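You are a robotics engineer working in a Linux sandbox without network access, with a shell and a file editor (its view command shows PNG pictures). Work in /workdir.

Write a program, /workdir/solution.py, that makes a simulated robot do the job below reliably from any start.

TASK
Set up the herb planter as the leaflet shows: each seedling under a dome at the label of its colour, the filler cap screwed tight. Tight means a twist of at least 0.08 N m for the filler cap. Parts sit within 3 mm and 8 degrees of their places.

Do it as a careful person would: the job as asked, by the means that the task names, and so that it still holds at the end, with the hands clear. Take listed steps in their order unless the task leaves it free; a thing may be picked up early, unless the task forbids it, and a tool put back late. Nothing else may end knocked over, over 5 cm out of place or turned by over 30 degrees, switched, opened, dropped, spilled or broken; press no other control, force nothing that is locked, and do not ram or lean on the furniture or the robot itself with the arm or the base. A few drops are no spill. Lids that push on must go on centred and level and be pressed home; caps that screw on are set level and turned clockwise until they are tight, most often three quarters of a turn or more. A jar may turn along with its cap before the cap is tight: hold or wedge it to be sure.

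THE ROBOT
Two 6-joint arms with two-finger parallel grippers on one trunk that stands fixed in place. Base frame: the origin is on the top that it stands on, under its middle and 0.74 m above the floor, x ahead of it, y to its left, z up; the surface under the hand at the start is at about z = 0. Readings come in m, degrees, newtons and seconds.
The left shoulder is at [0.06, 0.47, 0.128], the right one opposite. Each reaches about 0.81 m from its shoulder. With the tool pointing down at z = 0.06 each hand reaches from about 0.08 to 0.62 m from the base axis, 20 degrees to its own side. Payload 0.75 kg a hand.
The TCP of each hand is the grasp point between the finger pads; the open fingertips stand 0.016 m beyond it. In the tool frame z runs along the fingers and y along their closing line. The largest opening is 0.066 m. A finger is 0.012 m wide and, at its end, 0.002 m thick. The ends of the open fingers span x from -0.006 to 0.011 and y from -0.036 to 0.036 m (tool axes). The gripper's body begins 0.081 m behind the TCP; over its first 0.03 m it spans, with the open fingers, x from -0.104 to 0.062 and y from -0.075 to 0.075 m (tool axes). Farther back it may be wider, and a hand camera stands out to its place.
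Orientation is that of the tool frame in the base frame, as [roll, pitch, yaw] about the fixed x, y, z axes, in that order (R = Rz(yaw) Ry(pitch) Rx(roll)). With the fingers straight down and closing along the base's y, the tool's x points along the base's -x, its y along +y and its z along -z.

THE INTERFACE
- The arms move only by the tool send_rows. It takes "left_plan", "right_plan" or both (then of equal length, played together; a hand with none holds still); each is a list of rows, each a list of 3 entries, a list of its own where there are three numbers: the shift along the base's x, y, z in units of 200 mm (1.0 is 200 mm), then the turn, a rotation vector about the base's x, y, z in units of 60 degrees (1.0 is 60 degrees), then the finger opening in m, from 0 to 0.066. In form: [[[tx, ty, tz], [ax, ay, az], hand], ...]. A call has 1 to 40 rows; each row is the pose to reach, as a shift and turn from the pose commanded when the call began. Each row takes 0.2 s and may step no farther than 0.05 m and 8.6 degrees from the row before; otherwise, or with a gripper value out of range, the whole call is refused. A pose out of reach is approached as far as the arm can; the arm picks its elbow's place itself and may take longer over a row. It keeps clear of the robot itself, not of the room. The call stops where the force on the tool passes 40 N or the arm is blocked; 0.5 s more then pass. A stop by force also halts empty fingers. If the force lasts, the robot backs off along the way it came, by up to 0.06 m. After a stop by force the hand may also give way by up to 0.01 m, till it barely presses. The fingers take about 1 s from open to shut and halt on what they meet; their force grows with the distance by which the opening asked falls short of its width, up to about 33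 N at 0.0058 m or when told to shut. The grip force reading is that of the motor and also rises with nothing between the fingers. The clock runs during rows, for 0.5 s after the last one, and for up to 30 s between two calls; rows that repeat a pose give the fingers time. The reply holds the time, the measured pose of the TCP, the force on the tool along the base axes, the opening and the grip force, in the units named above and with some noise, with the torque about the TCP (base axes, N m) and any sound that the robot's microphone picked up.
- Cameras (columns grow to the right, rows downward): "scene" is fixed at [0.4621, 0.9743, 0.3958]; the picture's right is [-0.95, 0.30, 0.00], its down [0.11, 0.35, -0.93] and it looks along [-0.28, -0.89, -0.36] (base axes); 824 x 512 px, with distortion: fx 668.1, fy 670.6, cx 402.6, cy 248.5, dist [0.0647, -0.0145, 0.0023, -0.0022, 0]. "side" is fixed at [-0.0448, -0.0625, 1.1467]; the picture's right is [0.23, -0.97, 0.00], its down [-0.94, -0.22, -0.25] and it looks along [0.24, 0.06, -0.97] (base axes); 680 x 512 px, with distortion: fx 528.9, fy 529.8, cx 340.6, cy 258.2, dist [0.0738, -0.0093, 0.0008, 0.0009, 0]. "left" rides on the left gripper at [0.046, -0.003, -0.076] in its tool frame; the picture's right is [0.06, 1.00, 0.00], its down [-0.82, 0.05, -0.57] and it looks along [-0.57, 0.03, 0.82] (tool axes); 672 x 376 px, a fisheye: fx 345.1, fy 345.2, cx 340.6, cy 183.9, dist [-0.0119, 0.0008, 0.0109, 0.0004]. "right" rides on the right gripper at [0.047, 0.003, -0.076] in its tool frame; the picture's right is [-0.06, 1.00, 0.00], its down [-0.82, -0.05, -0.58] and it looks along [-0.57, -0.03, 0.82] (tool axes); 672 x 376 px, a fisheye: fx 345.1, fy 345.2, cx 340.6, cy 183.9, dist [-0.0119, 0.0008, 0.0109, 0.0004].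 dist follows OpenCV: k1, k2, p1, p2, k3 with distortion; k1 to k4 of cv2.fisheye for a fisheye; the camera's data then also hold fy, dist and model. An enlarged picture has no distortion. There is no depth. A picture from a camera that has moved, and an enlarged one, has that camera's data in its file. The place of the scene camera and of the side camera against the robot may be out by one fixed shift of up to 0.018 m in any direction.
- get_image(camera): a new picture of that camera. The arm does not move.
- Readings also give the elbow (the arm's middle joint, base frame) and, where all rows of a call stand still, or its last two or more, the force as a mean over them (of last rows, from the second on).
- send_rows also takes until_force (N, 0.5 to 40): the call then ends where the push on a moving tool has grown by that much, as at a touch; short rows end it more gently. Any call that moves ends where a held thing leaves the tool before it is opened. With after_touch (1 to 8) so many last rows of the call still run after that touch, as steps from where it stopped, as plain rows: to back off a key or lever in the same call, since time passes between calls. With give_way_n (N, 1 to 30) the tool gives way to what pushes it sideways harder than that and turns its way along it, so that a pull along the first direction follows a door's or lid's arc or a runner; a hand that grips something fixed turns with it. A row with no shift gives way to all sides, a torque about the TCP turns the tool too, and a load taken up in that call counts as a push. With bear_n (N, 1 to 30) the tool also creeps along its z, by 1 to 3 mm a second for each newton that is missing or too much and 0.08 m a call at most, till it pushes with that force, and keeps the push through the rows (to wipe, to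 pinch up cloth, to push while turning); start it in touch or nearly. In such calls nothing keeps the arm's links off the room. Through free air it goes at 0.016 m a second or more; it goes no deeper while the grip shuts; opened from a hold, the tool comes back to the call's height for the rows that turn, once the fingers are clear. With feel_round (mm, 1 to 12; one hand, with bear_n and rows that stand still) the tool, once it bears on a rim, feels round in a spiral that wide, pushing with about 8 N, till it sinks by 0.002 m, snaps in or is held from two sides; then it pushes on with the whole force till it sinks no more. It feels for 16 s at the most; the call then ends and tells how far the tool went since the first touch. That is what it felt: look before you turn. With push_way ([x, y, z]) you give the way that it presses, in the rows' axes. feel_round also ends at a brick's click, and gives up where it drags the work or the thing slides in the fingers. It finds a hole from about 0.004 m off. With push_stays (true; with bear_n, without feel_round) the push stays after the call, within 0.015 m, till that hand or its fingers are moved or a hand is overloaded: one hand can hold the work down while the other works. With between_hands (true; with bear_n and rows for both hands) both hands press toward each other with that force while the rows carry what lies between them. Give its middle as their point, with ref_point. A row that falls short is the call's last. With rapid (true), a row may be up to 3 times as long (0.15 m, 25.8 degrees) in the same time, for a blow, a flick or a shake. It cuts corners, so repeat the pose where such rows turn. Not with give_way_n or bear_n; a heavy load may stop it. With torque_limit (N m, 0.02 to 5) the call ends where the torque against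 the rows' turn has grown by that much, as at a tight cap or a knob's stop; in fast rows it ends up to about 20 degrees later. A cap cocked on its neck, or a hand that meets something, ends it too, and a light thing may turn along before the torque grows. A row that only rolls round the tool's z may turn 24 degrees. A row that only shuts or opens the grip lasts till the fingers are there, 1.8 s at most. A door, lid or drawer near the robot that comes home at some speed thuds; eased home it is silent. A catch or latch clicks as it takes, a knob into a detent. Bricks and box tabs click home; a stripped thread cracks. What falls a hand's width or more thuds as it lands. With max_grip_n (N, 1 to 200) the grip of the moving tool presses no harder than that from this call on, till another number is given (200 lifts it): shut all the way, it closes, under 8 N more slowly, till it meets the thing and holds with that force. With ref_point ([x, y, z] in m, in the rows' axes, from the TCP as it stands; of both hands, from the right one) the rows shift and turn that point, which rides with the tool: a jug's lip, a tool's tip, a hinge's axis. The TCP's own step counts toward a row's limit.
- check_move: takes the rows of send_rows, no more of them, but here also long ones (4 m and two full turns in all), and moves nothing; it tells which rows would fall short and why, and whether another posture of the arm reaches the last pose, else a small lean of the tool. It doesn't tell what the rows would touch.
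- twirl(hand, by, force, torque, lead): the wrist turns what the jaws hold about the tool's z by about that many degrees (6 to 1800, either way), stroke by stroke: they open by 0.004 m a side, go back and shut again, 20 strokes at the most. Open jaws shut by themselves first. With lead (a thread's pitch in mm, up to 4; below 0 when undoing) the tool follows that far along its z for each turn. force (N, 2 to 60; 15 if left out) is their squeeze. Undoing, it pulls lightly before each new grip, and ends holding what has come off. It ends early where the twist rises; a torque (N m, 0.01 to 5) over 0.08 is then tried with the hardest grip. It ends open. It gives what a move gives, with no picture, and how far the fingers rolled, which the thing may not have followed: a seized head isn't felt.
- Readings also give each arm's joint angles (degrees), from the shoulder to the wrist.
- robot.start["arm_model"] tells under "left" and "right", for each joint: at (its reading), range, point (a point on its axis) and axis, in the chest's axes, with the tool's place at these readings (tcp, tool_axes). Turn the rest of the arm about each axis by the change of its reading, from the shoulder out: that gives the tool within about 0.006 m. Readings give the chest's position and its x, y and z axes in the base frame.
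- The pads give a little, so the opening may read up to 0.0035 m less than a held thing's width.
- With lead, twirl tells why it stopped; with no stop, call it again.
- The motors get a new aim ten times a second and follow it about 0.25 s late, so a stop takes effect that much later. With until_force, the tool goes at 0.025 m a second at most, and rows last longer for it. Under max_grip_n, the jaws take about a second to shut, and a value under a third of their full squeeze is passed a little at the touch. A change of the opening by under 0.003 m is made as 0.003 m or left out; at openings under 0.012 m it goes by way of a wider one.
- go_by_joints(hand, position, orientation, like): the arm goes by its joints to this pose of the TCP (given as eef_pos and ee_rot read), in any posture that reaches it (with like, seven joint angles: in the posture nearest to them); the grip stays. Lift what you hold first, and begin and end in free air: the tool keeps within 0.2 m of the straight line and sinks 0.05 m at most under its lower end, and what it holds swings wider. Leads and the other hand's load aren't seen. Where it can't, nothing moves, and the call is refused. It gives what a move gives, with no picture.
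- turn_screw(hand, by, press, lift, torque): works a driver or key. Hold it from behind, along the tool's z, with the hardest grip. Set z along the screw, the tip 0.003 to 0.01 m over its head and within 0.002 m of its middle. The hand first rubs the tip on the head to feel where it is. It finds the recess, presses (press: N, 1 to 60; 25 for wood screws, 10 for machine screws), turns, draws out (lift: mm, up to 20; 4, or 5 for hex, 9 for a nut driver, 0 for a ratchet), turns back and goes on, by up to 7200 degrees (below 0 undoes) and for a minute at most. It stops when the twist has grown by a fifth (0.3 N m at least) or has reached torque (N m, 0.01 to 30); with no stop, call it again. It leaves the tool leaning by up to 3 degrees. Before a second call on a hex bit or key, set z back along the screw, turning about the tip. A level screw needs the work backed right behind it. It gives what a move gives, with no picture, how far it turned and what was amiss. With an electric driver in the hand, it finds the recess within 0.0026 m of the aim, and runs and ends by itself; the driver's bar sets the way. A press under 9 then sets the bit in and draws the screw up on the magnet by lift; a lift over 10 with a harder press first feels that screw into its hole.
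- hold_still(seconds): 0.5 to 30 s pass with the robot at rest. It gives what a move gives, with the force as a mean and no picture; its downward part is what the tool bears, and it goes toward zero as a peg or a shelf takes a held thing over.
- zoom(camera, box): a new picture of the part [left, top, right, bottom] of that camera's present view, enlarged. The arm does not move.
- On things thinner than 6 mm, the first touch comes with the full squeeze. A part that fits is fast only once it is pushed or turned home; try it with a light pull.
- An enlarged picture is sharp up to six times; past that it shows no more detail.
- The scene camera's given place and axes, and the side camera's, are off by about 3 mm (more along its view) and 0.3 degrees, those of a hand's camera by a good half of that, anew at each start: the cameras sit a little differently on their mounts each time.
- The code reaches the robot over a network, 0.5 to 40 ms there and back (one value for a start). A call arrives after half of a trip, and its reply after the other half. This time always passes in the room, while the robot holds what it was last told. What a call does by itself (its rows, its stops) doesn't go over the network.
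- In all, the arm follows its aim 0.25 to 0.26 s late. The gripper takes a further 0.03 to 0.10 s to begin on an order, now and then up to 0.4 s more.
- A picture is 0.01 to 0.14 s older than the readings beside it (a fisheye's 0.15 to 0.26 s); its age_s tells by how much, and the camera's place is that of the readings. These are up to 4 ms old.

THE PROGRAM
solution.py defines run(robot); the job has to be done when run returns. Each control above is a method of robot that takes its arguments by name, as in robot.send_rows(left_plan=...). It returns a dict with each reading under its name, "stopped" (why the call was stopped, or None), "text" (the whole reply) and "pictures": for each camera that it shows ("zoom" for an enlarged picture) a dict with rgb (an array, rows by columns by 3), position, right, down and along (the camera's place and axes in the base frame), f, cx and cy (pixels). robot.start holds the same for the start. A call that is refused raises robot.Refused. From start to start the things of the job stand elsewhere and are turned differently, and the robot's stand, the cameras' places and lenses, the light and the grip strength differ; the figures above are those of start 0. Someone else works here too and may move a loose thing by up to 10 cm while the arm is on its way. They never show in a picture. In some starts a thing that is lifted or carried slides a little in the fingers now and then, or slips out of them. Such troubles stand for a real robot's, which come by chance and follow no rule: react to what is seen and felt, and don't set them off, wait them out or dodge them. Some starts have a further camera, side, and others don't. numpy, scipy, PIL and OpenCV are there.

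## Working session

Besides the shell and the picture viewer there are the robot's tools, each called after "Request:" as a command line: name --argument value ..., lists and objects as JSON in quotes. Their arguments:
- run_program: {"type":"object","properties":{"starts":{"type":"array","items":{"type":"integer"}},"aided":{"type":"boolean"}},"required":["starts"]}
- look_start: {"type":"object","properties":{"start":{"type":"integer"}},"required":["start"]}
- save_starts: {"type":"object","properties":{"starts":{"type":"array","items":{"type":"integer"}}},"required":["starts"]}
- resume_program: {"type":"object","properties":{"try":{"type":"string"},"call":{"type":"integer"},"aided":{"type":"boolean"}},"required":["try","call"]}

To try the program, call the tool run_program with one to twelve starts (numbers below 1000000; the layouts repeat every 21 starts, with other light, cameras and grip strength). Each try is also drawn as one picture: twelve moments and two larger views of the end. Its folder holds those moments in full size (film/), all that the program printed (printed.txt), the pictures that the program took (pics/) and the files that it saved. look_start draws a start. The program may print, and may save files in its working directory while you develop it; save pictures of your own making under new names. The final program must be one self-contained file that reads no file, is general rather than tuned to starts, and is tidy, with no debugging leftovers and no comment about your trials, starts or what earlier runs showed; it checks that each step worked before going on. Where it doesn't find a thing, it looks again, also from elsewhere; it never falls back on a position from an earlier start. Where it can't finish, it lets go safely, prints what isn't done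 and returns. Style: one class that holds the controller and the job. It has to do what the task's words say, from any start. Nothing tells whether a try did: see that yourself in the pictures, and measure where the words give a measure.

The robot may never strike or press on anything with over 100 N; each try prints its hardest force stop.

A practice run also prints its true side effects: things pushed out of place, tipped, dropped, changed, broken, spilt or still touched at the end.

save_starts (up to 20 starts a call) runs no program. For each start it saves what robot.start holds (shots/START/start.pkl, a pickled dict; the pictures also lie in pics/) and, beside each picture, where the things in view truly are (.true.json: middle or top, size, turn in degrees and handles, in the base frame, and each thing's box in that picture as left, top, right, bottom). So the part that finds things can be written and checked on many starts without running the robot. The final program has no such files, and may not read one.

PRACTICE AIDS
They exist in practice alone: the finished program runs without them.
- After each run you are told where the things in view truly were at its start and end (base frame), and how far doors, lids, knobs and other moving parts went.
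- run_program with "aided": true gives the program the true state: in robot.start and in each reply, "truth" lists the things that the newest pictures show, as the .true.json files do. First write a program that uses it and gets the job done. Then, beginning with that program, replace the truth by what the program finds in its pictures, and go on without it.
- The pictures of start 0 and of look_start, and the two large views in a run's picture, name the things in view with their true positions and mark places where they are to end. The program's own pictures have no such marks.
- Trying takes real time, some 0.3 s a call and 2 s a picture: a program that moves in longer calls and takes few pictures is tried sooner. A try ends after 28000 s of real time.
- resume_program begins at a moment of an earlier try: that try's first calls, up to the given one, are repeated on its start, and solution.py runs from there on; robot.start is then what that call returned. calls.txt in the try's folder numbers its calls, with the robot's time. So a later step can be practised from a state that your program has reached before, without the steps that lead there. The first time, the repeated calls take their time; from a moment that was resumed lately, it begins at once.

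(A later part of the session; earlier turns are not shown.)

```bash
cd /workdir && sed -n 1,260p src/g_job.py
```

```text
    # -------------------------------------------------------------- finding things

    def review(self, view, apart=()):
        """Corrects the places of the standing things in a view; tells for each whether it is seen."""
        eye, seen = self.eye(view)[:3, 3], {}
        for name in self.things():
            node, T = self.nodes[name], self.place(name)
            if name in ("leaflet", *apart) or node["parent"] in HANDS or np.linalg.norm(T[:3, 3] - eye) > 0.5:
                continue
            if self.in_sight(view, [(node["shape"], T)]):
                seen[name] = self.track(view, name)
        return seen

    def candidates(self, view, kind, level):
        """Fits of a thing that stands at this level, the best one for each patch of its colour in a view."""
        model, (colour, _, width, needed), eye = self.shapes[kind], CUES[kind], self.eye(view)
        alike = [(other, T) for other, T in self.standing() if other is SHAPES["leaflet"] or colour in other["colours"]]
        others = self.in_sight(view, self.standing() + self.robot_shapes(view))
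        H = self.relation("table", view["hand"] + " camera")[1][3:]
        skew_view = np.sqrt(np.trace(H @ self.cov @ H.T) / 3) / DEG + 0.3
        count = SYMMETRY.get(kind, 36)
        for spot in cue_spots(view, moved(eye, -UP * level), kind, self.in_sight(view, alike + self.robot_shapes(view))):
            poses = [frame([*spot[:2], level], yaw=yaw * DEG) @ frame(-model["middle"] * [1, 1, 0])
                     for yaw in range(0, 360 // count, 10)]
            ranked = sweep(view, eye, model, poses, model["radius"] * 0.9 if width > 20 else 0.03)
            fits = []
            for score, T in ranked[:4 if count == 1 else 2]:
                if score > 0.25:
                    leeway = spread((6, 6, 2 + 4 * skew_view), (skew_view, skew_view, 4 if count < 36 else 0.01))
                    fits.append(fit(view, model, inv(eye) @ T, leeway, others))
            fits = [found for found in fits if found and found["share"] > needed + 0.05 and found["shown"] > 0.55
                    and found["pinned"] > 0.06 * found["length"]]
            if fits:
                yield max(fits, key=lambda found: found["share"] * found["length"])

    def search(self, view, name):
        """Looks in a view for a thing on the table, or for the planter by its deck."""
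        kind = name.split()[0]
        sign, offset = ("deck", self.nodes["deck"]["pose"]) if name == "tank" and "deck" in self.done else (kind, np.eye(4))
        for found in self.candidates(view, sign, offset[2, 3]):
            T = self.eye(view) @ found["pose"] @ inv(offset)
            level = frame([*T[:2, 3], 0.002 if kind in HERBS else 0], yaw=heading(T))
            inner = apply(level, SHAPES[kind]["middle"] + (SHAPES[kind]["corners"] - SHAPES[kind]["middle"]) * 0.6)
            taken = self.standing(["leaflet", *(["tray"] if kind in HERBS else HERBS if kind == "tray" else [])])
            if clearance(inner, taken + self.fixtures) < 0 or kind in HERBS and band_colour(view, found["pose"]) != kind:
                continue
            turn = heading(self.place(name)) - heading(T) if name in self.nodes else 0
            alike = frame(yaw=turn - wrap(turn, 2 * np.pi / SYMMETRY.get(kind, 24)))
            level, T = level @ alike, T @ alike
            self.add(name, "table", level, spread((80, 80, 2.5 if kind in HERBS else 0.2),
                                                  (0.15, 0.15, 20 if kind in SYMMETRY else 0.01)), kind)
            self.constrain(view["hand"] + " camera", name, np.eye(6), motion(level, T), [4 * MM] * 3 + [2 * DEG] * 3)
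            self.track(view, name if sign == kind else sign)
            return

    def find_leaflet(self, view):
        """The leaflet stands behind the deck; its place matters only for keeping clear of it."""
        eye, model = self.eye(view), SHAPES["leaflet"]
        poses = [frame([0.55, 0, 0], yaw=yaw * DEG) for yaw in range(-102, -77, 3)]
        others = self.in_sight(view, self.standing(["leaflet"]) + self.robot_shapes(view))
        found = fit(view, model, inv(eye) @ sweep(view, eye, model, poses, 0.18)[0][1],
                    spread((10, 8, 1), (0.5, 0.5, 2)), others)
        if found and found["length"] > max(self.nodes["leaflet"]["length"], 60) and found["share"] > CUES["leaflet"][3]:
            T = eye @ found["pose"]
            self.nodes["leaflet"].update(pose=frame([*T[:2, 3], 0], yaw=heading(T)), length=found["length"])

    def find_sleeve(self, bearing):
        """Turns the tank's frame so that its sleeve, a bright rim round a dark hole, is under the deck's small hole."""
        contrasts = []
        for side in (1, -1):
            home = seat(np.multiply(STEM_HOLE, side), 0)
            top = apply(self.place("tank") @ home, UP * 0.034)
            view = self.inspect(self.nearer_hand(top), top, 0.24, slant=15 * DEG, bearing=bearing)
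            self.review(view)
            pose, ring = inv(self.eye(view)) @ self.place("tank") @ home, SHAPES["sleeve"]["edges"]["P"]
            rim, hole = [sample(view["rgb"], project(view["lens"], apply(pose, ring * [k, k, 1]))[None]).sum(-1)
                         for k in (1.12, 0.8)]
            contrasts.append(np.percentile(np.log((rim + 9) / (hole + 9)), 35))
        self.note("sleeve", contrasts)
        if max(contrasts) > max(min(contrasts), 0) + 0.1:
            self.turn_frame("tank", np.pi * np.argmax(contrasts))
            self.add("sleeve", "tank", seat(STEM_HOLE, 0), spread((0.2, 0.2, 0.05), 0.01), "sleeve")

    def find_post(self, bearing):
        """The post stands in the middle of its stand, one way or the other."""
        top, shares = apply(self.place("stand"), UP * 0.15), []
        view = self.inspect(self.nearer_hand(top), top, 0.2, slant=30 * DEG, bearing=bearing)
        self.review(view)
        view = self.look(view["hand"], top, 0.09)
        for yaw in (0, np.pi / 2):
            self.add("post", "stand", frame([0, 0, 4 * MM], yaw=yaw), spread((0.5, 0.5, 0.3), (0.5, 0.5, 2)), "post")
            found = self.measure(view, "post", spread(0.3, 0.1))
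            shares.append(found["share"] if found else np.nan)
        self.nodes["post"].update(pose=frame([0, 0, 4 * MM], yaw=np.argmax(shares) * np.pi / 2), kind=None)
        self.note("post", shares)
        if np.max(shares) > max(np.min(shares) + 0.15, 0.6):
            self.nodes["post"]["kind"] = "post"
            self.track(view, "post")

    def read_labels(self, view):
        """The labels' colours along the deck; their lettering pales them, so they are told apart by rank."""
        pose = inv(self.eye(view)) @ self.place("deck")
        across = np.stack(np.meshgrid(np.arange(-24, 25, 2), np.arange(-59, -47, 2), 14), -1).reshape(-1, 3)
        pixels = project(view["lens"], apply(pose, (across + np.array([[[x, 0, 0]] for x, _ in HOLES])) * MM))
        colours = np.log(sample(view["rgb"], pixels).mean(1) + 4)
        red, blue = (colours[:, [0, 2]] - colours[:, [1]]).T
        places = [red.argmin(), blue.argmax(), blue.argmin()]
        if sorted(places) == [0, 1, 2] and red.min() < -0.08 and blue.max() > 0.04 and blue.min() < -0.8:
            self.labels = [HERBS[places.index(k)] for k in range(3)]
            self.nodes["deck"]["shape"] = self.shapes["deck"] = deck_shape(self.labels)

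    def missing(self):
        found = [name for name, node in self.nodes.items() if node["kind"] and node.get("length", 1)]
        found += ["labels"] * bool(self.labels)
        return [name for name in ("deck", "labels", "tank", "leaflet", *LOOSE, "sleeve", "post") if name not in found]

    def take_in(self, view, wanted=("deck", "tank", *LOOSE)):
        """Learns all that a view tells about the things that are known and those that are missing."""
        self.review(view)
        for name in wanted:
            if name in self.missing() and (name == "deck" or "deck" in self.nodes):
                self.search(view, name)
        if "deck" in self.things() and not self.labels:
            self.read_labels(view)

    def survey(self):
        """Finds every part; the views of the planter, from several sides, also show the arms' errors."""
        self.add("leaflet", "table", frame([0.5, 0, 0], yaw=-np.pi / 2), spread(0.01, 0.01), "leaflet")
        self.nodes["leaflet"]["length"] = 0
        for hand in HANDS:
            self.attempt(self.park, hand)
        for hand in HANDS:
            for x, y, distance, slant, bearing in SURVEY:
                point = (x, y * SIDE[hand], 0.03 if y else 0.01)
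                view = self.attempt(self.inspect, hand, point, distance, slant * DEG, bearing * SIDE[hand] * DEG)
                if view and y:
                    self.take_in(view)
                elif view:
                    self.find_tips(view)
                    self.take_in(view, ["deck", "tank"])
                    if x > 0.4 and "deck" in self.things():
                        self.find_leaflet(view)
            self.attempt(self.park, hand)

    def lose(self, name):
        """Notes that a thing, with what rides on it, is not where it was thought to be."""
        self.nodes[name]["kind"] = None
        self.gone.discard(name)
        return RuntimeError(f"the {name} is not where it was")

    def look_again(self, view, name):
        """Tries whether a lost thing shows at its old place after all, by itself or by what rides on it."""
        self.nodes[name]["kind"] = name.split()[0]
        if not self.track(view, "deck" if name == "tank" and "deck" in self.done else name, NUDGE):
            self.lose(name)

    def look_for(self, name, tries):
        """One look for a missing thing: from some side where it was last, or at some part of the table."""
        bearing, known = tries * 50 * DEG, "deck" if name == "labels" else name
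        if dict(labels="deck", sleeve="tank", post="stand").get(name) in self.missing():
            return
        if name == "leaflet":
            point = (0.43, 0.06 * np.sin(2 * tries + 1), 0.01)
            return self.find_leaflet(self.inspect(self.nearer_hand(point), point, 0.4, 25 * DEG, np.sin(bearing) / 2))
        if name == "sleeve" and name not in self.nodes:
            return self.find_sleeve(bearing)
        if name == "post" and self.nodes.get(name, dict(parent="stand"))["parent"] == "stand":
            return self.find_post(bearing)
        near = known in self.nodes and tries < 6
        point = apply(self.place(known), SHAPES[known.split()[0]]["middle"]) if near else GRID[tries % len(GRID)]
        view = self.inspect(self.nearer_hand(point), point, 0.28 + 0.08 * (tries % 2), bearing=bearing, about=[known])
        if near and name in self.nodes:
            self.look_again(view, name)
        self.take_in(view)

    def find_missing(self, needed):
        """Looks for all that is missing, each thing for a while; it cannot go on without those that are needed."""
        for name in list(self.gone):
            self.lose(name)
        self.searches = {name: count for name, count in self.searches.items() if name in self.missing()}
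        while wanted := [name for name in self.missing() if self.searches.get(name, 0) < len(GRID) + 6]:
            self.floor, tries = SAFE_HEIGHT, self.searches.get(wanted[0], 0)
            self.searches[wanted[0]] = tries + 1
            self.attempt(self.look_for, wanted[0], tries)
        self.floor = 0.0
        for name in {"deck", "labels", "tank", *needed} & set(self.missing()):
            raise RuntimeError(f"the {name} cannot be found")

    def confirm(self, view, name):
        """Makes sure of a part's place in a close view."""
        if not self.track(view, name, NUDGE):
            if self.root(name) == "stand":
                self.lose("stand")
            raise self.lose(name)
        self.review(view, [name])

    def confirm_site(self, view, name):
        """Makes sure that the planter, of which this is a part, still stands where it did."""
        for leeway, play in ((SHOVE / 400, 0), (SHOVE / 10, 3), (SHOVE, 6)):
            self.loosen("tank", leeway)
            self.loosen(view["hand"], np.diag(np.r_[np.zeros(12), play * JOINT_ERROR[12:]] ** 2))
            seen = [result for other, result in self.review(view).items() if other in ("tank", "deck", name)]
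            if True in seen or False not in seen:
                return
        raise self.lose("tank")

    # -------------------------------------------------------------- handling

    def close_on(self, hand, name, hold):
        """Comes down on a part and grips it, with the tool at frame hold in the part's axes."""
        arm, node = self.arms[hand], self.nodes[name]
        how, planned = HANDLING[node["kind"]], self.place(name)
        self.make_way(hand)
        arm["opening"] = WIDE_OPEN
        self.travel(hand, self.posture(hand, moved(planned @ hold, UP * how["hover"])))
        self.confirm(self.look(hand), name)
        if np.linalg.norm(motion(planned, self.place(name))[:3]) > 0.012:
            raise RuntimeError(f"the {name} was moved")
        arm["opening"] = how["opening"]
        self.settle(hand, moved(self.place(name) @ hold, UP * (how["hover"] - 0.018)), 3 * MM, 3 * MM, FINGERTIP)
        self.confirm(self.look(hand), name)
        missing = self.settle(hand, self.place(name) @ hold, 1.2 * MM, 0.9 * MM, FINGERTIP, free=False)
        if np.linalg.norm(missing) > 3 * MM:
            raise RuntimeError(f"the fingers met something at the {name}")
        self.grip(hand, 0, max_grip_n=how["force"])
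        if not -0.005 < arm["width"] - np.linalg.norm(hold[:2, 1] * how["width"]) < 0.002:
            raise RuntimeError(f"the {name} is not in the grip")

    def pick(self, hand, name, hold):
        """Grips a part and lifts it free."""
        node = self.nodes[name]
        how = HANDLING[node["kind"]]
        self.close_on(hand, name, hold)
        node["ends"] = [(node["parent"], node["pose"])]
        self.attach(name, hand)
        self.arms[hand]["holds"] = name
        self.loosen(name, spread((0.6, 2, 0.4), (1.5, 1.5, 2 if node["kind"] in SYMMETRY else 0.01)))
        closing = node["pose"][1, :3]
        rows = [np.r_[closing, np.cross(how["point"], closing)], np.r_[0, 0, 0, np.cross(UP, closing)]]
        offsets = [-apply(node["pose"], how["point"])[1], -closing[2]]
        if node["kind"] in SYMMETRY:
            across = np.eye(3)[np.abs(closing[:2]).argmin()]
            rows, offsets = rows + [np.r_[0, 0, 0, np.cross(across, closing)]], offsets + [-closing @ across]
        self.constrain(hand, name, rows, offsets, [0.4 * MM, 1 * DEG, 0.7 * DEG][:len(rows)])
        self.steer(hand, moved(self.place(hand), UP * how["rise"]))

    def line_up(self, view, name, parent):
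        """Corrects a held part's place in the fingers and that of its seat; tells whether the part is seen."""
        self.review(view) if parent == "table" else self.confirm_site(view, parent)
        return self.track(view, name, self.slip(name))

    def watch(self, hand, name, parent, bearing):
        """Lets the other hand look at a held part and its seat from the side; tells whether the part is seen."""
        foot = self.place(name)[:3, 3]
        seen = self.line_up(self.inspect(OTHER[hand], foot, 0.2, 55 * DEG, bearing, [name, parent]), name, parent)
        return self.line_up(self.look(OTHER[hand], foot, 0.11), name, parent) or seen

    def tool_for(self, name, parent, pose):
        """The tool's frame that brings the held part to a pose in its parent's axes."""
```

```bash
cd /workdir && sed -n 261,500p src/g_job.py; cat dev.py build.py tmp/ed1.py | head -170
```

```text
        return self.place(parent) @ pose @ inv(self.nodes[name]["pose"])

    def bring_over(self, hand, name, parent, home, careful):
        """Brings the held part right over its seat, looking with both hands till its place there is sure."""
        node, how = self.nodes[name], HANDLING[self.nodes[name]["kind"]]
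        entry = 0 if parent == "table" else how["entry"]
        self.make_way(hand)
        self.travel(hand, self.posture(hand, self.tool_for(name, parent, moved(home, UP * how["rise"]))))
        self.loosen(name, self.slip(name) / (6 if careful else 30))
        self.line_up(self.look(hand), name, parent)
        self.settle(hand, self.tool_for(name, parent, moved(home, UP * (entry + 0.009))), 3 * MM, 3 * MM, node["pose"][:3, 3])
        sure = self.line_up(self.look(hand), name, parent) and not careful
        for looks in range(3 if parent != "table" else int(name == "post")):
            doubt, bearing = self.doubt(parent, name)
            if sure and doubt < how["slack"] * (0.4, 0.55, 0.7)[looks]:
                break
            sure = self.watch(hand, name, parent, bearing + np.pi / 2) or sure
        self.settle(hand, self.tool_for(name, parent, moved(home, UP * (entry + 0.003))), how["slack"] / 2, 1.5 * MM,
                    node["pose"][:3, 3])

    def wiggle(self, hand, name, parent, pose, size):
        """Presses the held part toward a pose while circling round it and twisting."""
        how, turn = HANDLING[self.nodes[name]["kind"]], np.linspace(0, 4 * np.pi, 21)
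        poses = [pose @ frame(swell * how["slack"] * np.array([np.cos(a), np.sin(a), 0]), yaw=swell * how["twist"] * np.sin(1.5 * a))
                 for a, swell in zip(turn, size * np.sqrt(np.abs(np.sin(turn / 4))))]
        self.follow(hand, self.posture(hand, self.tool_for(name, parent, np.array(poses))), free=False)

    def lower(self, hand, name, parent, home):
        """Lowers the held part step by step, working it about where it hangs back; True if it gets home."""
        entry = 0 if parent == "table" else HANDLING[self.nodes[name]["kind"]]["entry"]
        for height in np.linspace(entry + 0.003, -0.003, int(entry / 0.009 + 2.6))[1:]:
            self.steer(hand, self.tool_for(name, parent, moved(home, UP * height)), free=False)
            for size in (0.9, 1.8, 0):
                behind = motion(self.place(parent) @ home, self.place(name))[2] - max(height, -0.001)
                self.note("lower", name, height, behind + max(height, -0.001))
                if behind < 0.0038 or not size or not entry:
                    break
                self.wiggle(hand, name, parent, moved(home, UP * height), size)
            if behind > 0.005:
                return False
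        return True

    def put(self, hand, name, parent, home, careful=False):
        """Sets the held part down at frame home in its parent's axes, and lets go."""
        node = self.nodes[name]
        how = HANDLING[node["kind"]]
        cost, turn = self.grip_costs(hand, name, (self.place(parent) @ home)[None], True)
        if not np.isfinite(cost[0, 0]):
            raise RuntimeError(f"the {name} cannot be set down from this grip")
        self.turn_frame(name, -heading(how["turns"][turn[0, 0]]))
        node["ends"][1:] = [(parent, home)]
        self.bring_over(hand, name, parent, home, careful)
        if not self.lower(hand, name, parent, home):
            self.steer(hand, self.tool_for(name, parent, moved(home, UP * how["rise"])), free=False)
            raise RuntimeError(f"the {name} does not go home")
        self.grip(hand, how["opening"])
        self.arms[hand]["holds"] = None
        if parent == "table":
            T = self.place(name)
            self.add(name, parent, frame([*T[:2, 3], 0], yaw=heading(T)),
                     spread((2, 2, 0.2), (0.15, 0.15, 1.5 if node["kind"] in SYMMETRY else 0.01)), node["kind"])
        else:
            self.attach(name, parent)
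            self.loosen(name, spread((1, 1, 2), (2, 2, 1 if node["kind"] in SYMMETRY else 0.01)))
            self.constrain(parent, name, np.eye(6), motion(node["pose"], home), [0.8 * MM, 0.8 * MM, 2 * MM] + [1 * DEG] * 3)
            self.loosen(self.root(parent), SHOVE / 40)
            if parent == "post":
                self.loosen(parent, SWAY)
        self.withdraw(hand, name)

    def withdraw(self, hand, name):
        """Lifts the open hand off a part and looks how that stands."""
        self.steer(hand, moved(self.place(hand), UP * HANDLING[self.nodes[name]["kind"]]["hover"]))
        self.grip(hand, WIDE_OPEN)
        view, top = self.look(hand), apply(self.place(name), UP * self.nodes[name]["shape"]["high"][2])
        self.review(view, [name])
        if not (self.track(view, name, NUDGE) or self.track(self.look(hand, top, 0.07), name, NUDGE)):
            raise self.lose(name)

    def put_aside(self, hand):
        """Sets what a hand holds down on a free spot of the table."""
        name = self.arms[hand]["holds"]
        spots = self.free_spots(name)
        cost = self.grip_costs(hand, name, spots, False)[0][:, 0]
        spots = spots[np.argsort(cost + 3 * np.linalg.norm(spots[:, :3, 3] - self.place(name)[:3, 3], axis=1))[:40]]
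        cost = self.grip_costs(hand, name, spots, True)[0][:, 0]
        if not np.isfinite(cost.min()):
            raise RuntimeError(f"no spot to put the {name} down")
        self.put(hand, name, "table", spots[cost.argmin()])

    def note(self, *facts):
        pass

    def dropped(self, hand):
        """Notes that a part has left the fingers; it is sought first where it came from or was to go, if it was
        over one of these, or else on the table below."""
        name, self.arms[hand]["holds"] = self.arms[hand]["holds"], None
        node, T = self.nodes[name], self.place(name)
        near = [(parent, pose) for parent, pose in node["ends"]
                if np.linalg.norm((self.place(parent) @ pose - T)[:2, 3]) < 0.012]
        parent, pose = (near or [("table", frame([*T[:2, 3], 0], yaw=heading(T)))])[0]
        self.add(name, parent, pose, spread((2, 2, 1), (0.5, 0.5, 2 if node["kind"] in SYMMETRY else 0.01)), node["kind"])
        self.lose(name)

    def recover(self):
        """Brings both hands into free air after a step went wrong."""
        for hand, arm in self.arms.items():
            if arm["holds"]:
                self.grip(hand, 0)
                if arm["width"] < HANDLING[arm["holds"].split()[0]]["width"].min() - 0.005:
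                    self.dropped(hand)
            if not arm["holds"] and arm["opening"] == 0:
                self.grip(hand, min(arm["width"] + 0.02, WIDE_OPEN))
            if self.room(hand, arm["q"]) < 0.012:
                self.steer(hand, moved(self.place(hand), UP * 0.04), free=False)

    def attempt(self, action, *arguments):
        """Does something; if that goes wrong, tells why, gets clear and returns None."""
        try:
            return action(*arguments)
        except RuntimeError as trouble:
            print(trouble)
        for _ in range(3):
            try:
                return self.recover()
            except RuntimeError as trouble:
                print(trouble)

    # -------------------------------------------------------------- the job

    def steps(self):
        """Each part with what it goes on and its frame there, in the leaflet's order."""
        yield "float", "tank", seat(STEM_HOLE, 8)
        yield "deck", "tank", seat((0, 0), 64)
        yield "cap", "deck", seat(NECK, 18.5)
        for k in range(3):
            yield f"cup {k + 1}", "deck", seat(HOLES[k], -22)
        for k in range(3):
            yield (self.labels or HERBS)[k], f"cup {k + 1}", seat((0, 0), 4)
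        for k in range(3):
            yield f"dome {k + 1}", f"cup {k + 1}", seat((0, 0), 39)
        yield "post", "deck", seat(SOCKET, 15)
        yield "hood", "post", seat((0, 0), 134)

    def seated(self, name, parent, home):
        if name not in self.things() or self.nodes[name]["parent"] != parent:
            return False
        off = motion(home, self.nodes[name]["pose"])
        turn = off[3:] if name in SYMMETRY else off[3:5]
        return np.linalg.norm([*off[:2], max(off[2], 0)]) < 2.6 * MM and np.linalg.norm(turn) < 5 * DEG

    def install(self, name, parent, home, tries):
        """Takes a part to its seat, or to a spot on the table from where that can be reached."""
        goal = self.place(parent) @ home
        for hand in HANDS:
            if self.arms[hand]["holds"]:
                if tries % 5 and np.isfinite(self.grip_costs(hand, name, goal[None], True)[0][0, 0]):
                    return self.put(hand, name, parent, home, careful=True)
                return self.put_aside(hand)
        way = self.plan(name, goal)
        if not np.isfinite(way["cost"]):
            raise RuntimeError(f"no way to bring the {name} to its place")
        self.pick(way["hand"], name, way["hold"])
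        self.put(way["hand"], name, *((parent, home) if way["spot"] is None else ("table", way["spot"])))

    def plan_stroke(self):
        """The hand, and its frame on the cap, from which it can turn farthest clockwise; with that angle."""
        yaws = -np.arange(72) * 10 * DEG
        holds = joint(2, yaws) @ frame([0, 0, 0.02], tool_axes(0))
        options = []
        for hand in HANDS:
            q = self.posture(hand, self.place("cap") @ holds)
            others = self.standing(["cap", "deck", "tank"]) + self.fixtures
            cost = strain(q) + crowding(carried(self.place("cap") @ holds, hand_points(0.05)), others, 5 * MM, 20 * MM)
            for first in range(36):
                count = np.argmin((cost[first:] < 1.5) & (q[first:, 5] >= q[first, 5]) & (yaws[first] - yaws[first:] < 5.5))
                options.append((min(count, 25) - 10 * cost[first], hand, holds[first], (count - 1) * 10 * DEG))
        return max(options, key=lambda option: option[0])[1:]

    def screw_cap(self):
        """One stroke on the cap; True if the cap is then down on the deck and has twice stood the twist."""
        hand, hold, angle = self.plan_stroke()
        if angle < 30 * DEG:
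            raise RuntimeError("no room to turn the cap")
        self.close_on(hand, "cap", hold)
        arm, start, stops = self.arms[hand], self.arms[hand]["q"], []
        sink = self.posture(hand, moved(self.place(hand), -UP * MM)) - start
        while len(stops) < 2 or stops[-1] - stops[-2] > 8 * DEG:
            turns = np.arange(arm["q"][5] - start[5], angle, 3 * DEG)[1:]
            path = [start + sink * (1 + CAP_PITCH * turn / (2 * np.pi)) + turn * np.eye(6)[5] for turn in turns]
            if not path or not self.follow(hand, path, free=False, torque_limit=TIGHT)["stopped"]:
                stops = []
                break
            stops.append(arm["q"][5] - start[5])
        self.note("screw", (arm["q"][5] - start[5]) / DEG, np.array(stops) / DEG)
        self.grip(hand, HANDLING["cap"]["opening"])
        self.loosen("cap", spread((0.5, 0.5, 2), (1, 1, 0.01)))
        self.loosen("tank", SHOVE / 4)
        self.withdraw(hand, "cap")
        return bool(stops) and self.nodes["cap"]["pose"][2, 3] < 15.6 * MM

    def work_on(self, name, parent, home, tries):
        """One try at a step; True once it is done."""
        self.find_missing([name, parent] + ["sleeve"] * (name == "float"))
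        if not self.seated(name, parent, home):
            self.install(name, parent, home, tries)
        if not self.seated(name, parent, home):
            return False
        if name == "cap":
            return self.screw_cap()
        self.constrain(parent, name, np.eye(6)[2:3], motion(self.nodes[name]["pose"], home)[2:3], [0.3 * MM])
        return True

    def finish(self, name, parent, home):
        """Works at one step till it is done, making good what goes wrong; False if it cannot be done."""
        return any(self.attempt(self.work_on, name, parent, home, tries) for tries in range(14))

    def run(self):
        self.survey()
        for name, parent, home in self.steps():
            if not self.finish(name, parent, home):
                break
            self.done.append(name)
        for hand in HANDS * 3:
            if self.arms[hand]["holds"]:
                self.attempt(self.put_aside, hand)
        for hand in HANDS:
            self.attempt(self.make_way, hand)
        left = [name for name, _, _ in self.steps() if name not in self.done]
        print("Not done: " + ", ".join(left) if left else "The planter is set up.")


def run(robot):
    Planter(robot).run()


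# ================================================================== development wrapper (not in the final program)
import pickle, time, traceback, os, base64, zlib
np.set_printoptions(precision=2, suppress=True, linewidth=220, floatmode='fixed', sign=' ')
KIND={'planter tank':'tank','planter deck':'deck','level float':'float','planting cup':'cup','basil seedling':'green','shiso seedling':'purple','chive seedling':'yellow','seedling dome':'dome','lamp post':'post','lamp hood':'hood','filler cap':'cap','post holder':'stand','seedling holder':'tray'}
def truthT(t):
    T=frame([t['centre'][0],t['centre'][1],t['foot_top_z'][0]],yaw=t['yaw']*DEG)
    return T@frame([0,.0295,0]) if t['name']=='lamp hood' else T
RESUME=None
class Dev(Planter):
    def __init__(s,robot):
        s.n=0; s.t0=time.time(); s.f=open('dev.txt','w'); s.logf=open('log.pkl','wb'); s.truth=robot.start.get('truth') or []; s.time=0; s.im=None
        s.seen=[dict(t) for t in s.truth]; os.makedirs('v',exist_ok=True); s.keep('start',{},robot.start); s.resumed=bool(RESUME)
        if RESUME:
            s.__dict__.update(pickle.loads(zlib.decompress(base64.b64decode(RESUME)))); s.robot=robot; s.resumed=True
            robot.start=dict(robot.start,pictures=s.lenses); s.shapes=dict(SHAPES,deck=deck_shape(s.labels or ()))
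            for n,v in s.nodes.items(): v['shape']=s.shapes.get(n.split()[0])
            s.fixtures=[(MAST,np.eye(4))]+[(ARM_BASE,frame(a['shoulder'][:3,3]*[1,1,0])) for a in s.arms.values()]
        else:
            s.lenses={h:dict(robot.start['pictures'][h],rgb=np.zeros(robot.start['pictures'][h]['rgb'].shape[:2],bool)) for h in HANDS}; super().__init__(robot)
    def keep(s,control,args,r):
        pickle.dump(dict(r,control=control,args=args,n=s.n,pictures={c:dict(p) for c,p in r.get('pictures',{}).items() if control in('start','get_image','zoom')}),s.logf); s.logf.flush()
    def note(s,*a):
        print('%4d %5.0f %5.0f'%(s.n,s.time,time.time()-s.t0),*[('%.4f'%x if isinstance(x,float) else x) for x in a],file=s.f,flush=True)
    def call(s,control,**a):
        s.n+=1
        try: r=super().call(control,**a)
        except RuntimeError: s.n-=1; raise
        s.keep(control,a,r); s.time=r.get('t',s.time)
        if 'truth' in r: s.truth=r['truth']
        extra=[l for l in r['text'].split('\n') if l and 'joints allow' not in l and not l.startswith(('left_','right_','chest','t:'))]
        if control=='send_rows' and (r.get('stopped') or extra): s.note('REPLY',r.get('stopped'),extra)
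        return r
    def flush_view(s):
        if s.im is not None: cv2.imwrite(s.im[0],s.im[1],[cv2.IMWRITE_JPEG_QUALITY,85])
        s.im=None
    def look(s,hand,*a,**k):
        s.flush_view(); v=super().look(hand,*a,**k); sc=2 if v['blur']==1 else 1
        s.im=['v/%04d.jpg'%s.n,cv2.resize(np.clip(v['rgb'][...,::-1]*1.2,0,255).astype(np.uint8),None,fx=sc,fy=sc,interpolation=cv2.INTER_CUBIC),sc]
        cv2.putText(s.im[1],'%d %s'%(s.n,hand),(5,20),0,.7,(0,255,255),2); s.note('look',hand,'zoom' if sc==1 else '','tcp',s.place(hand)[:3,3]*1e3); return v
    def measure(s,view,name,leeway):
        r=super().measure(view,name,leeway); s.fits.append(r); return r
    fits=[]
    def true_of(s,name):
        kind=name.split()[0]; c=[t for t in s.truth if KIND.get(t['name'])==kind]
        if c: mid=apply(s.place(name),SHAPES[kind]['middle']); return min(c,key=lambda t:np.linalg.norm(mid-t['centre']))
    def true_error(s,name):
        kind=name.split()[0]; T=s.place(name); t=s.true_of(name)
        if not t: return ''
        e=(apply(T,SHAPES[kind]['middle'])-t['centre'])/MM
        return 'err %s tilt %.1f/%s'%(e,tilt(T)/DEG,t['tilt'])+(' yaw %.1f'%(wrap(heading(T)-t['yaw']*DEG,2*np.pi/SYMMETRY[kind])/DEG) if kind in SYMMETRY else '')
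    def track(s,view,name,leeway=None):
        s.fits=[]; ok=super().track(view,name,leeway); rs=[r for r in s.fits if r]
        if rs:
            r=rs[-1] if len(rs)>1 and rs[-1]['share']>rs[0]['share']+.08 else rs[0]; sc=s.im[2] if s.im else 1
            for u,q,e in zip(project(view['lens'],apply(r['pose'],r['edges']['P'])),r['quality'],r['residual']) if s.im else ():
                cv2.circle(s.im[1],tuple(int(x) for x in np.round(((u+.5)*sc-.5)*8)),7,(0,255,0) if q>.25 and abs(e)<1.2*view['blur'] else (0,0,255) if q>.25 else (255,0,255),-1,shift=3)
            s.note('   ',name.ljust(7),ok,'sh %.2f len %3d shown %.2f chi %4.1f'%(r['share'],r['length'],r['shown'],r['surprise']),'d',r['d'][:3]/MM,r['d'][3:]/DEG,s.true_error(name))
        elif leeway is not None: s.note('   ',name.ljust(7),ok)
        return ok
    def search(s,view,name):
        super().search(view,name)
        if name in s.things(): s.note('FOUND',name,s.place(name)[:3,3]/MM,s.true_error(name))
    def steer(s,hand,goal,free=True):
        super().steer(hand,goal,free); m=(goal-s.place(hand))[:3,3]; s.note('steer',hand,'free' if free else 'touch','miss',m/MM,'rot',motion(s.place(hand),goal)[3:]/DEG,'z %.1f'%(goal[2,3]/MM))
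    def wiggle(s,hand,name,*a):
        s.note('WIGGLE',name,a[-1]); super().wiggle(hand,name,*a)
    def lower(s,hand,name,parent,home):
        s.note('OVER',name,parent,motion(s.place(parent)@home,s.place(name))/np.r_[[MM]*3,[DEG]*3],s.true_error(name),'|',s.true_error(parent) if parent!='table' else ''); return super().lower(hand,name,parent,home)
    def dropped(s,hand):
        name=s.arms[hand]['holds']; s.note('DROPPED',name,s.place(name)[:3,3]/MM); super().dropped(hand); s.note('DROPPED to',s.nodes[name]['parent'])
    def travel(s,hand,goal):
        super().travel(hand,goal); s.note('travel',hand,'miss',(goal-s.arms[hand]['q'])/DEG,'q',s.arms[hand]['q']/DEG)
    def grip(s,hand,opening,**k):
        super().grip(hand,opening,**k); s.note('grip',hand,float(opening),'width %.1f'%(s.arms[hand]['width']/MM))
    def doubt(s,a,b):
        d=super().doubt(a,b); s.note('doubt',a,b,'%.2f'%(d[0]/MM)); return d
    def plan(s,name,goal):
        w=super().plan(name,goal); s.note('PLAN',name,w['hand'],'lean %.0f'%(np.arcsin(w['hold'][2,0])/DEG),'cost %.1f'%w['cost'],None if w['spot'] is None else w['spot'][:2,3]); return w
    def attempt(s,action,*a):
        def logged(*a):
            try: return action(*a)
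            except RuntimeError as e: s.note('TROUBLE',e); raise
        return super().attempt(logged,*a)
    def state(s):
        for h,a in s.arms.items(): s.note(h,'offsets',a['error'][:6]/DEG,'base',(s.place(h+' base')[:3,3]-a['shoulder'][:3,3])/MM,'mount',motion(a['mount'],s.nodes[h+' camera']['pose'])[:3]/MM)
        for name in s.things():
            s.note('  =',name.ljust(7),s.nodes[name]['parent'].ljust(7),s.nodes[name]['pose'][:3,3]/MM,'yaw %.1f'%(heading(s.nodes[name]['pose'])/DEG),s.true_error(name) if name not in('leaflet','sleeve') else '')
    def save(s,tag):
        keep={k:v for k,v in s.__dict__.items() if k not in('robot','f','logf','im','fits','t0','shapes','fixtures')}
        keep['nodes']={k:dict(v,shape=None) for k,v in s.nodes.items()}
        pickle.dump(keep,open('state_%04d.pkl'%s.n,'wb')); s.note('STATE',tag,s.n)
    def survey(s):
        if not s.resumed: super().survey(); s.state(); s.note('MISSING',s.missing())
    def finish(s,name,parent,home):
        if name in s.done: s.done.remove(name); return True
        s.save('before '+name); ok=super().finish(name,parent,home)
        s.note('DONE' if ok else 'FAILED',name,*((motion(home,s.nodes[name]['pose'])[:3]/MM,motion(home,s.nodes[name]['pose'])[3:]/DEG,s.true_of(name)) if name in s.nodes else ())); return ok
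    def run(s):
        try: super().run()
        except Exception:
            s.note(traceback.format_exc()); print(traceback.format_exc()[-600:])
        finally:
            s.flush_view(); s.state(); print('calls',s.n,'real %.0f'%(time.time()-s.t0))
def run(robot):
    Dev(robot).run()
import sys,glob,base64,zlib
s=''.join(open(f).read() for f in sorted(glob.glob('/workdir/src/[a-z]_*.py')))
if 'dev' in sys.argv:
    d=open('/workdir/dev.py').read()
    for a in sys.argv:
        if a.endswith('.pkl'): d=d.replace('RESUME=None','RESUME=%r'%base64.b64encode(zlib.compress(open(a,'rb').read())))
    s+=d
open('/workdir/solution.py','w').write(s); compile(s,'solution.py','exec'); print(len(s.split('\n')),'lines')
import re
def sub(f,a,b,n=1):
    p='/workdir/'+f; s=open(p).read(); assert s.count(a)>=1,(f,a); assert n!=1 or s.count(a)==1,(f,a,s.count(a)); open(p,'w').write(s.replace(a,b))
def between(f,a,b,new):
    p='/workdir/'+f; s=open(p).read(); i=s.index(a); j=s.index(b,i); open(p,'w').write(s[:i]+new+s[j:])
```

View /workdir/tmp/m.jpg

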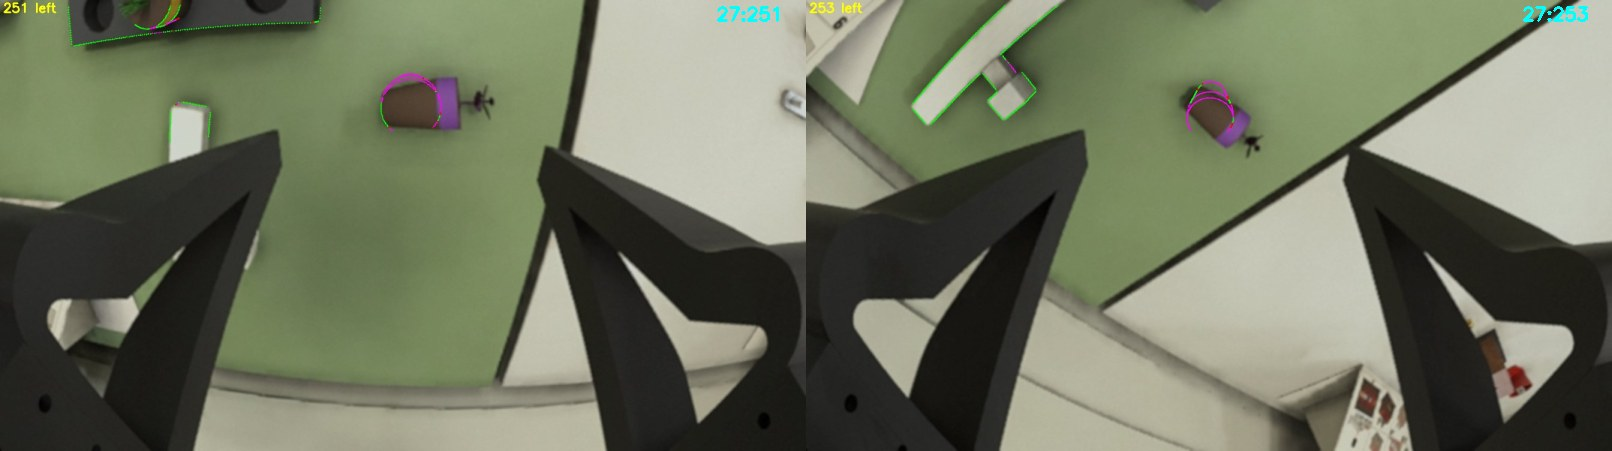

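```bash
cd /workdir && cat show.sh; cat exp/rp.py | head -70; ls runs | tail -30
```

```text
#!/bin/bash
# show.sh RUN START from to [grep]
awk -v a=$3 -v b=$4 '$1>=a && $1<=b' runs/$1_start$2/dev.txt | grep -E "${5:-.}" | sed -E 's/\[ +/[/g; s/ +/ /g' | cut -c1-${W:-170}
# passive replay helpers:  P,log=load('010',9[,state]);  for n,view in views(P,log,a,b): ...
import sys,pickle,glob,os
exec(''.join(open(f).read() for f in sorted(glob.glob('/workdir/src/[a-z]_*.py'))))
np.set_printoptions(precision=2,suppress=True,linewidth=200)
def readlog(run,k):
    f=open(f'/workdir/runs/{run}_start{k}/log.pkl','rb'); out=[]
    while True:
        try: out.append(pickle.load(f))
        except EOFError: return out
class Fake:
    def __init__(s,start): s.start=start
class Rp(Planter):
    def call(s,control,**a): return s.pending
def load(run,k,n=None):
    log=readlog(run,k); P=Rp(Fake(log[0]))
    if n is not None:
        fs=[f for f in sorted(glob.glob(f'/workdir/runs/{run}_start{k}/state_*.pkl')) if int(f[-8:-4])<=n]
        P.__dict__.update(pickle.load(open(fs[-1],'rb'))); P.shapes=dict(SHAPES,deck=deck_shape(P.labels or ()))
        for name,v in P.nodes.items(): v['shape']=P.shapes.get(name.split()[0])
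    else: P.n=0; P.add("leaflet", "table", frame([0.5, 0, 0], yaw=-np.pi / 2), spread(0.01, 0.01), "leaflet"); P.nodes["leaflet"]["length"]=0
    return P,log
def views(P,log,upto):
    for r in log:
        if P.n<r['n']<=upto:
            if 'left_eef_pos' in r: P.read(r)
            elif r['control'] in('get_image','zoom'):
                P.pending=r; P.truth=r.get('truth'); h=r['args']['camera']
                yield r['n'],(P.look(h) if r['control']=='get_image' else P.look(h,np.array([.3,0,0])))
    P.n=upto
def overlay(view,found,pad=25,size=330,label=''):
    uv=project(view['lens'],apply(found['pose'],found['edges']['P'])); c=(uv.min(0)+uv.max(0))/2; h=(uv.max(0)-uv.min(0)).max()/2+pad; z=size/(2*h)
    M=np.array([[z,0,size/2-c[0]*z],[0,z,size/2-c[1]*z]]); im=cv2.warpAffine(np.clip(view['rgb'][...,::-1]*1.15,0,255).astype(np.uint8),M,(size,size),flags=cv2.INTER_CUBIC)
    for u,q,e in zip(uv*z+M[:,2],found['quality'],found['residual']):
        cv2.circle(im,tuple(int(x) for x in np.round(u*8)),8,(0,255,0) if q>.25 and abs(e)<1.2*view['blur'] else (0,0,255) if q>.25 else (255,0,255),-1,shift=3)
    cv2.putText(im,label+' %.2f/%d'%(found['share'],found['length']),(3,15),0,.5,(0,255,255),1); return im
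def sheet(ims,cols,name='/workdir/tmp/m.jpg'):
    ims=list(ims)
    while len(ims)%cols: ims.append(ims[0]*0)
    cv2.imwrite(name,np.vstack([np.hstack(ims[i:i+cols]) for i in range(0,len(ims),cols)]),[cv2.IMWRITE_JPEG_QUALITY,88])
008_start0
008_start4
008_start9
009_start0
009_start4
010_start0
010_start12
010_start4
010_start9
011_start0
011_start12
011_start13
011_start15
011_start3
011_start4
011_start7
011_start9
012_start22
012_start23
012_start26
012_start27
012_start29
012_start31
012_start32
012_start35
012_start37
012_start38
012_start39
012_start40
013_start22
```

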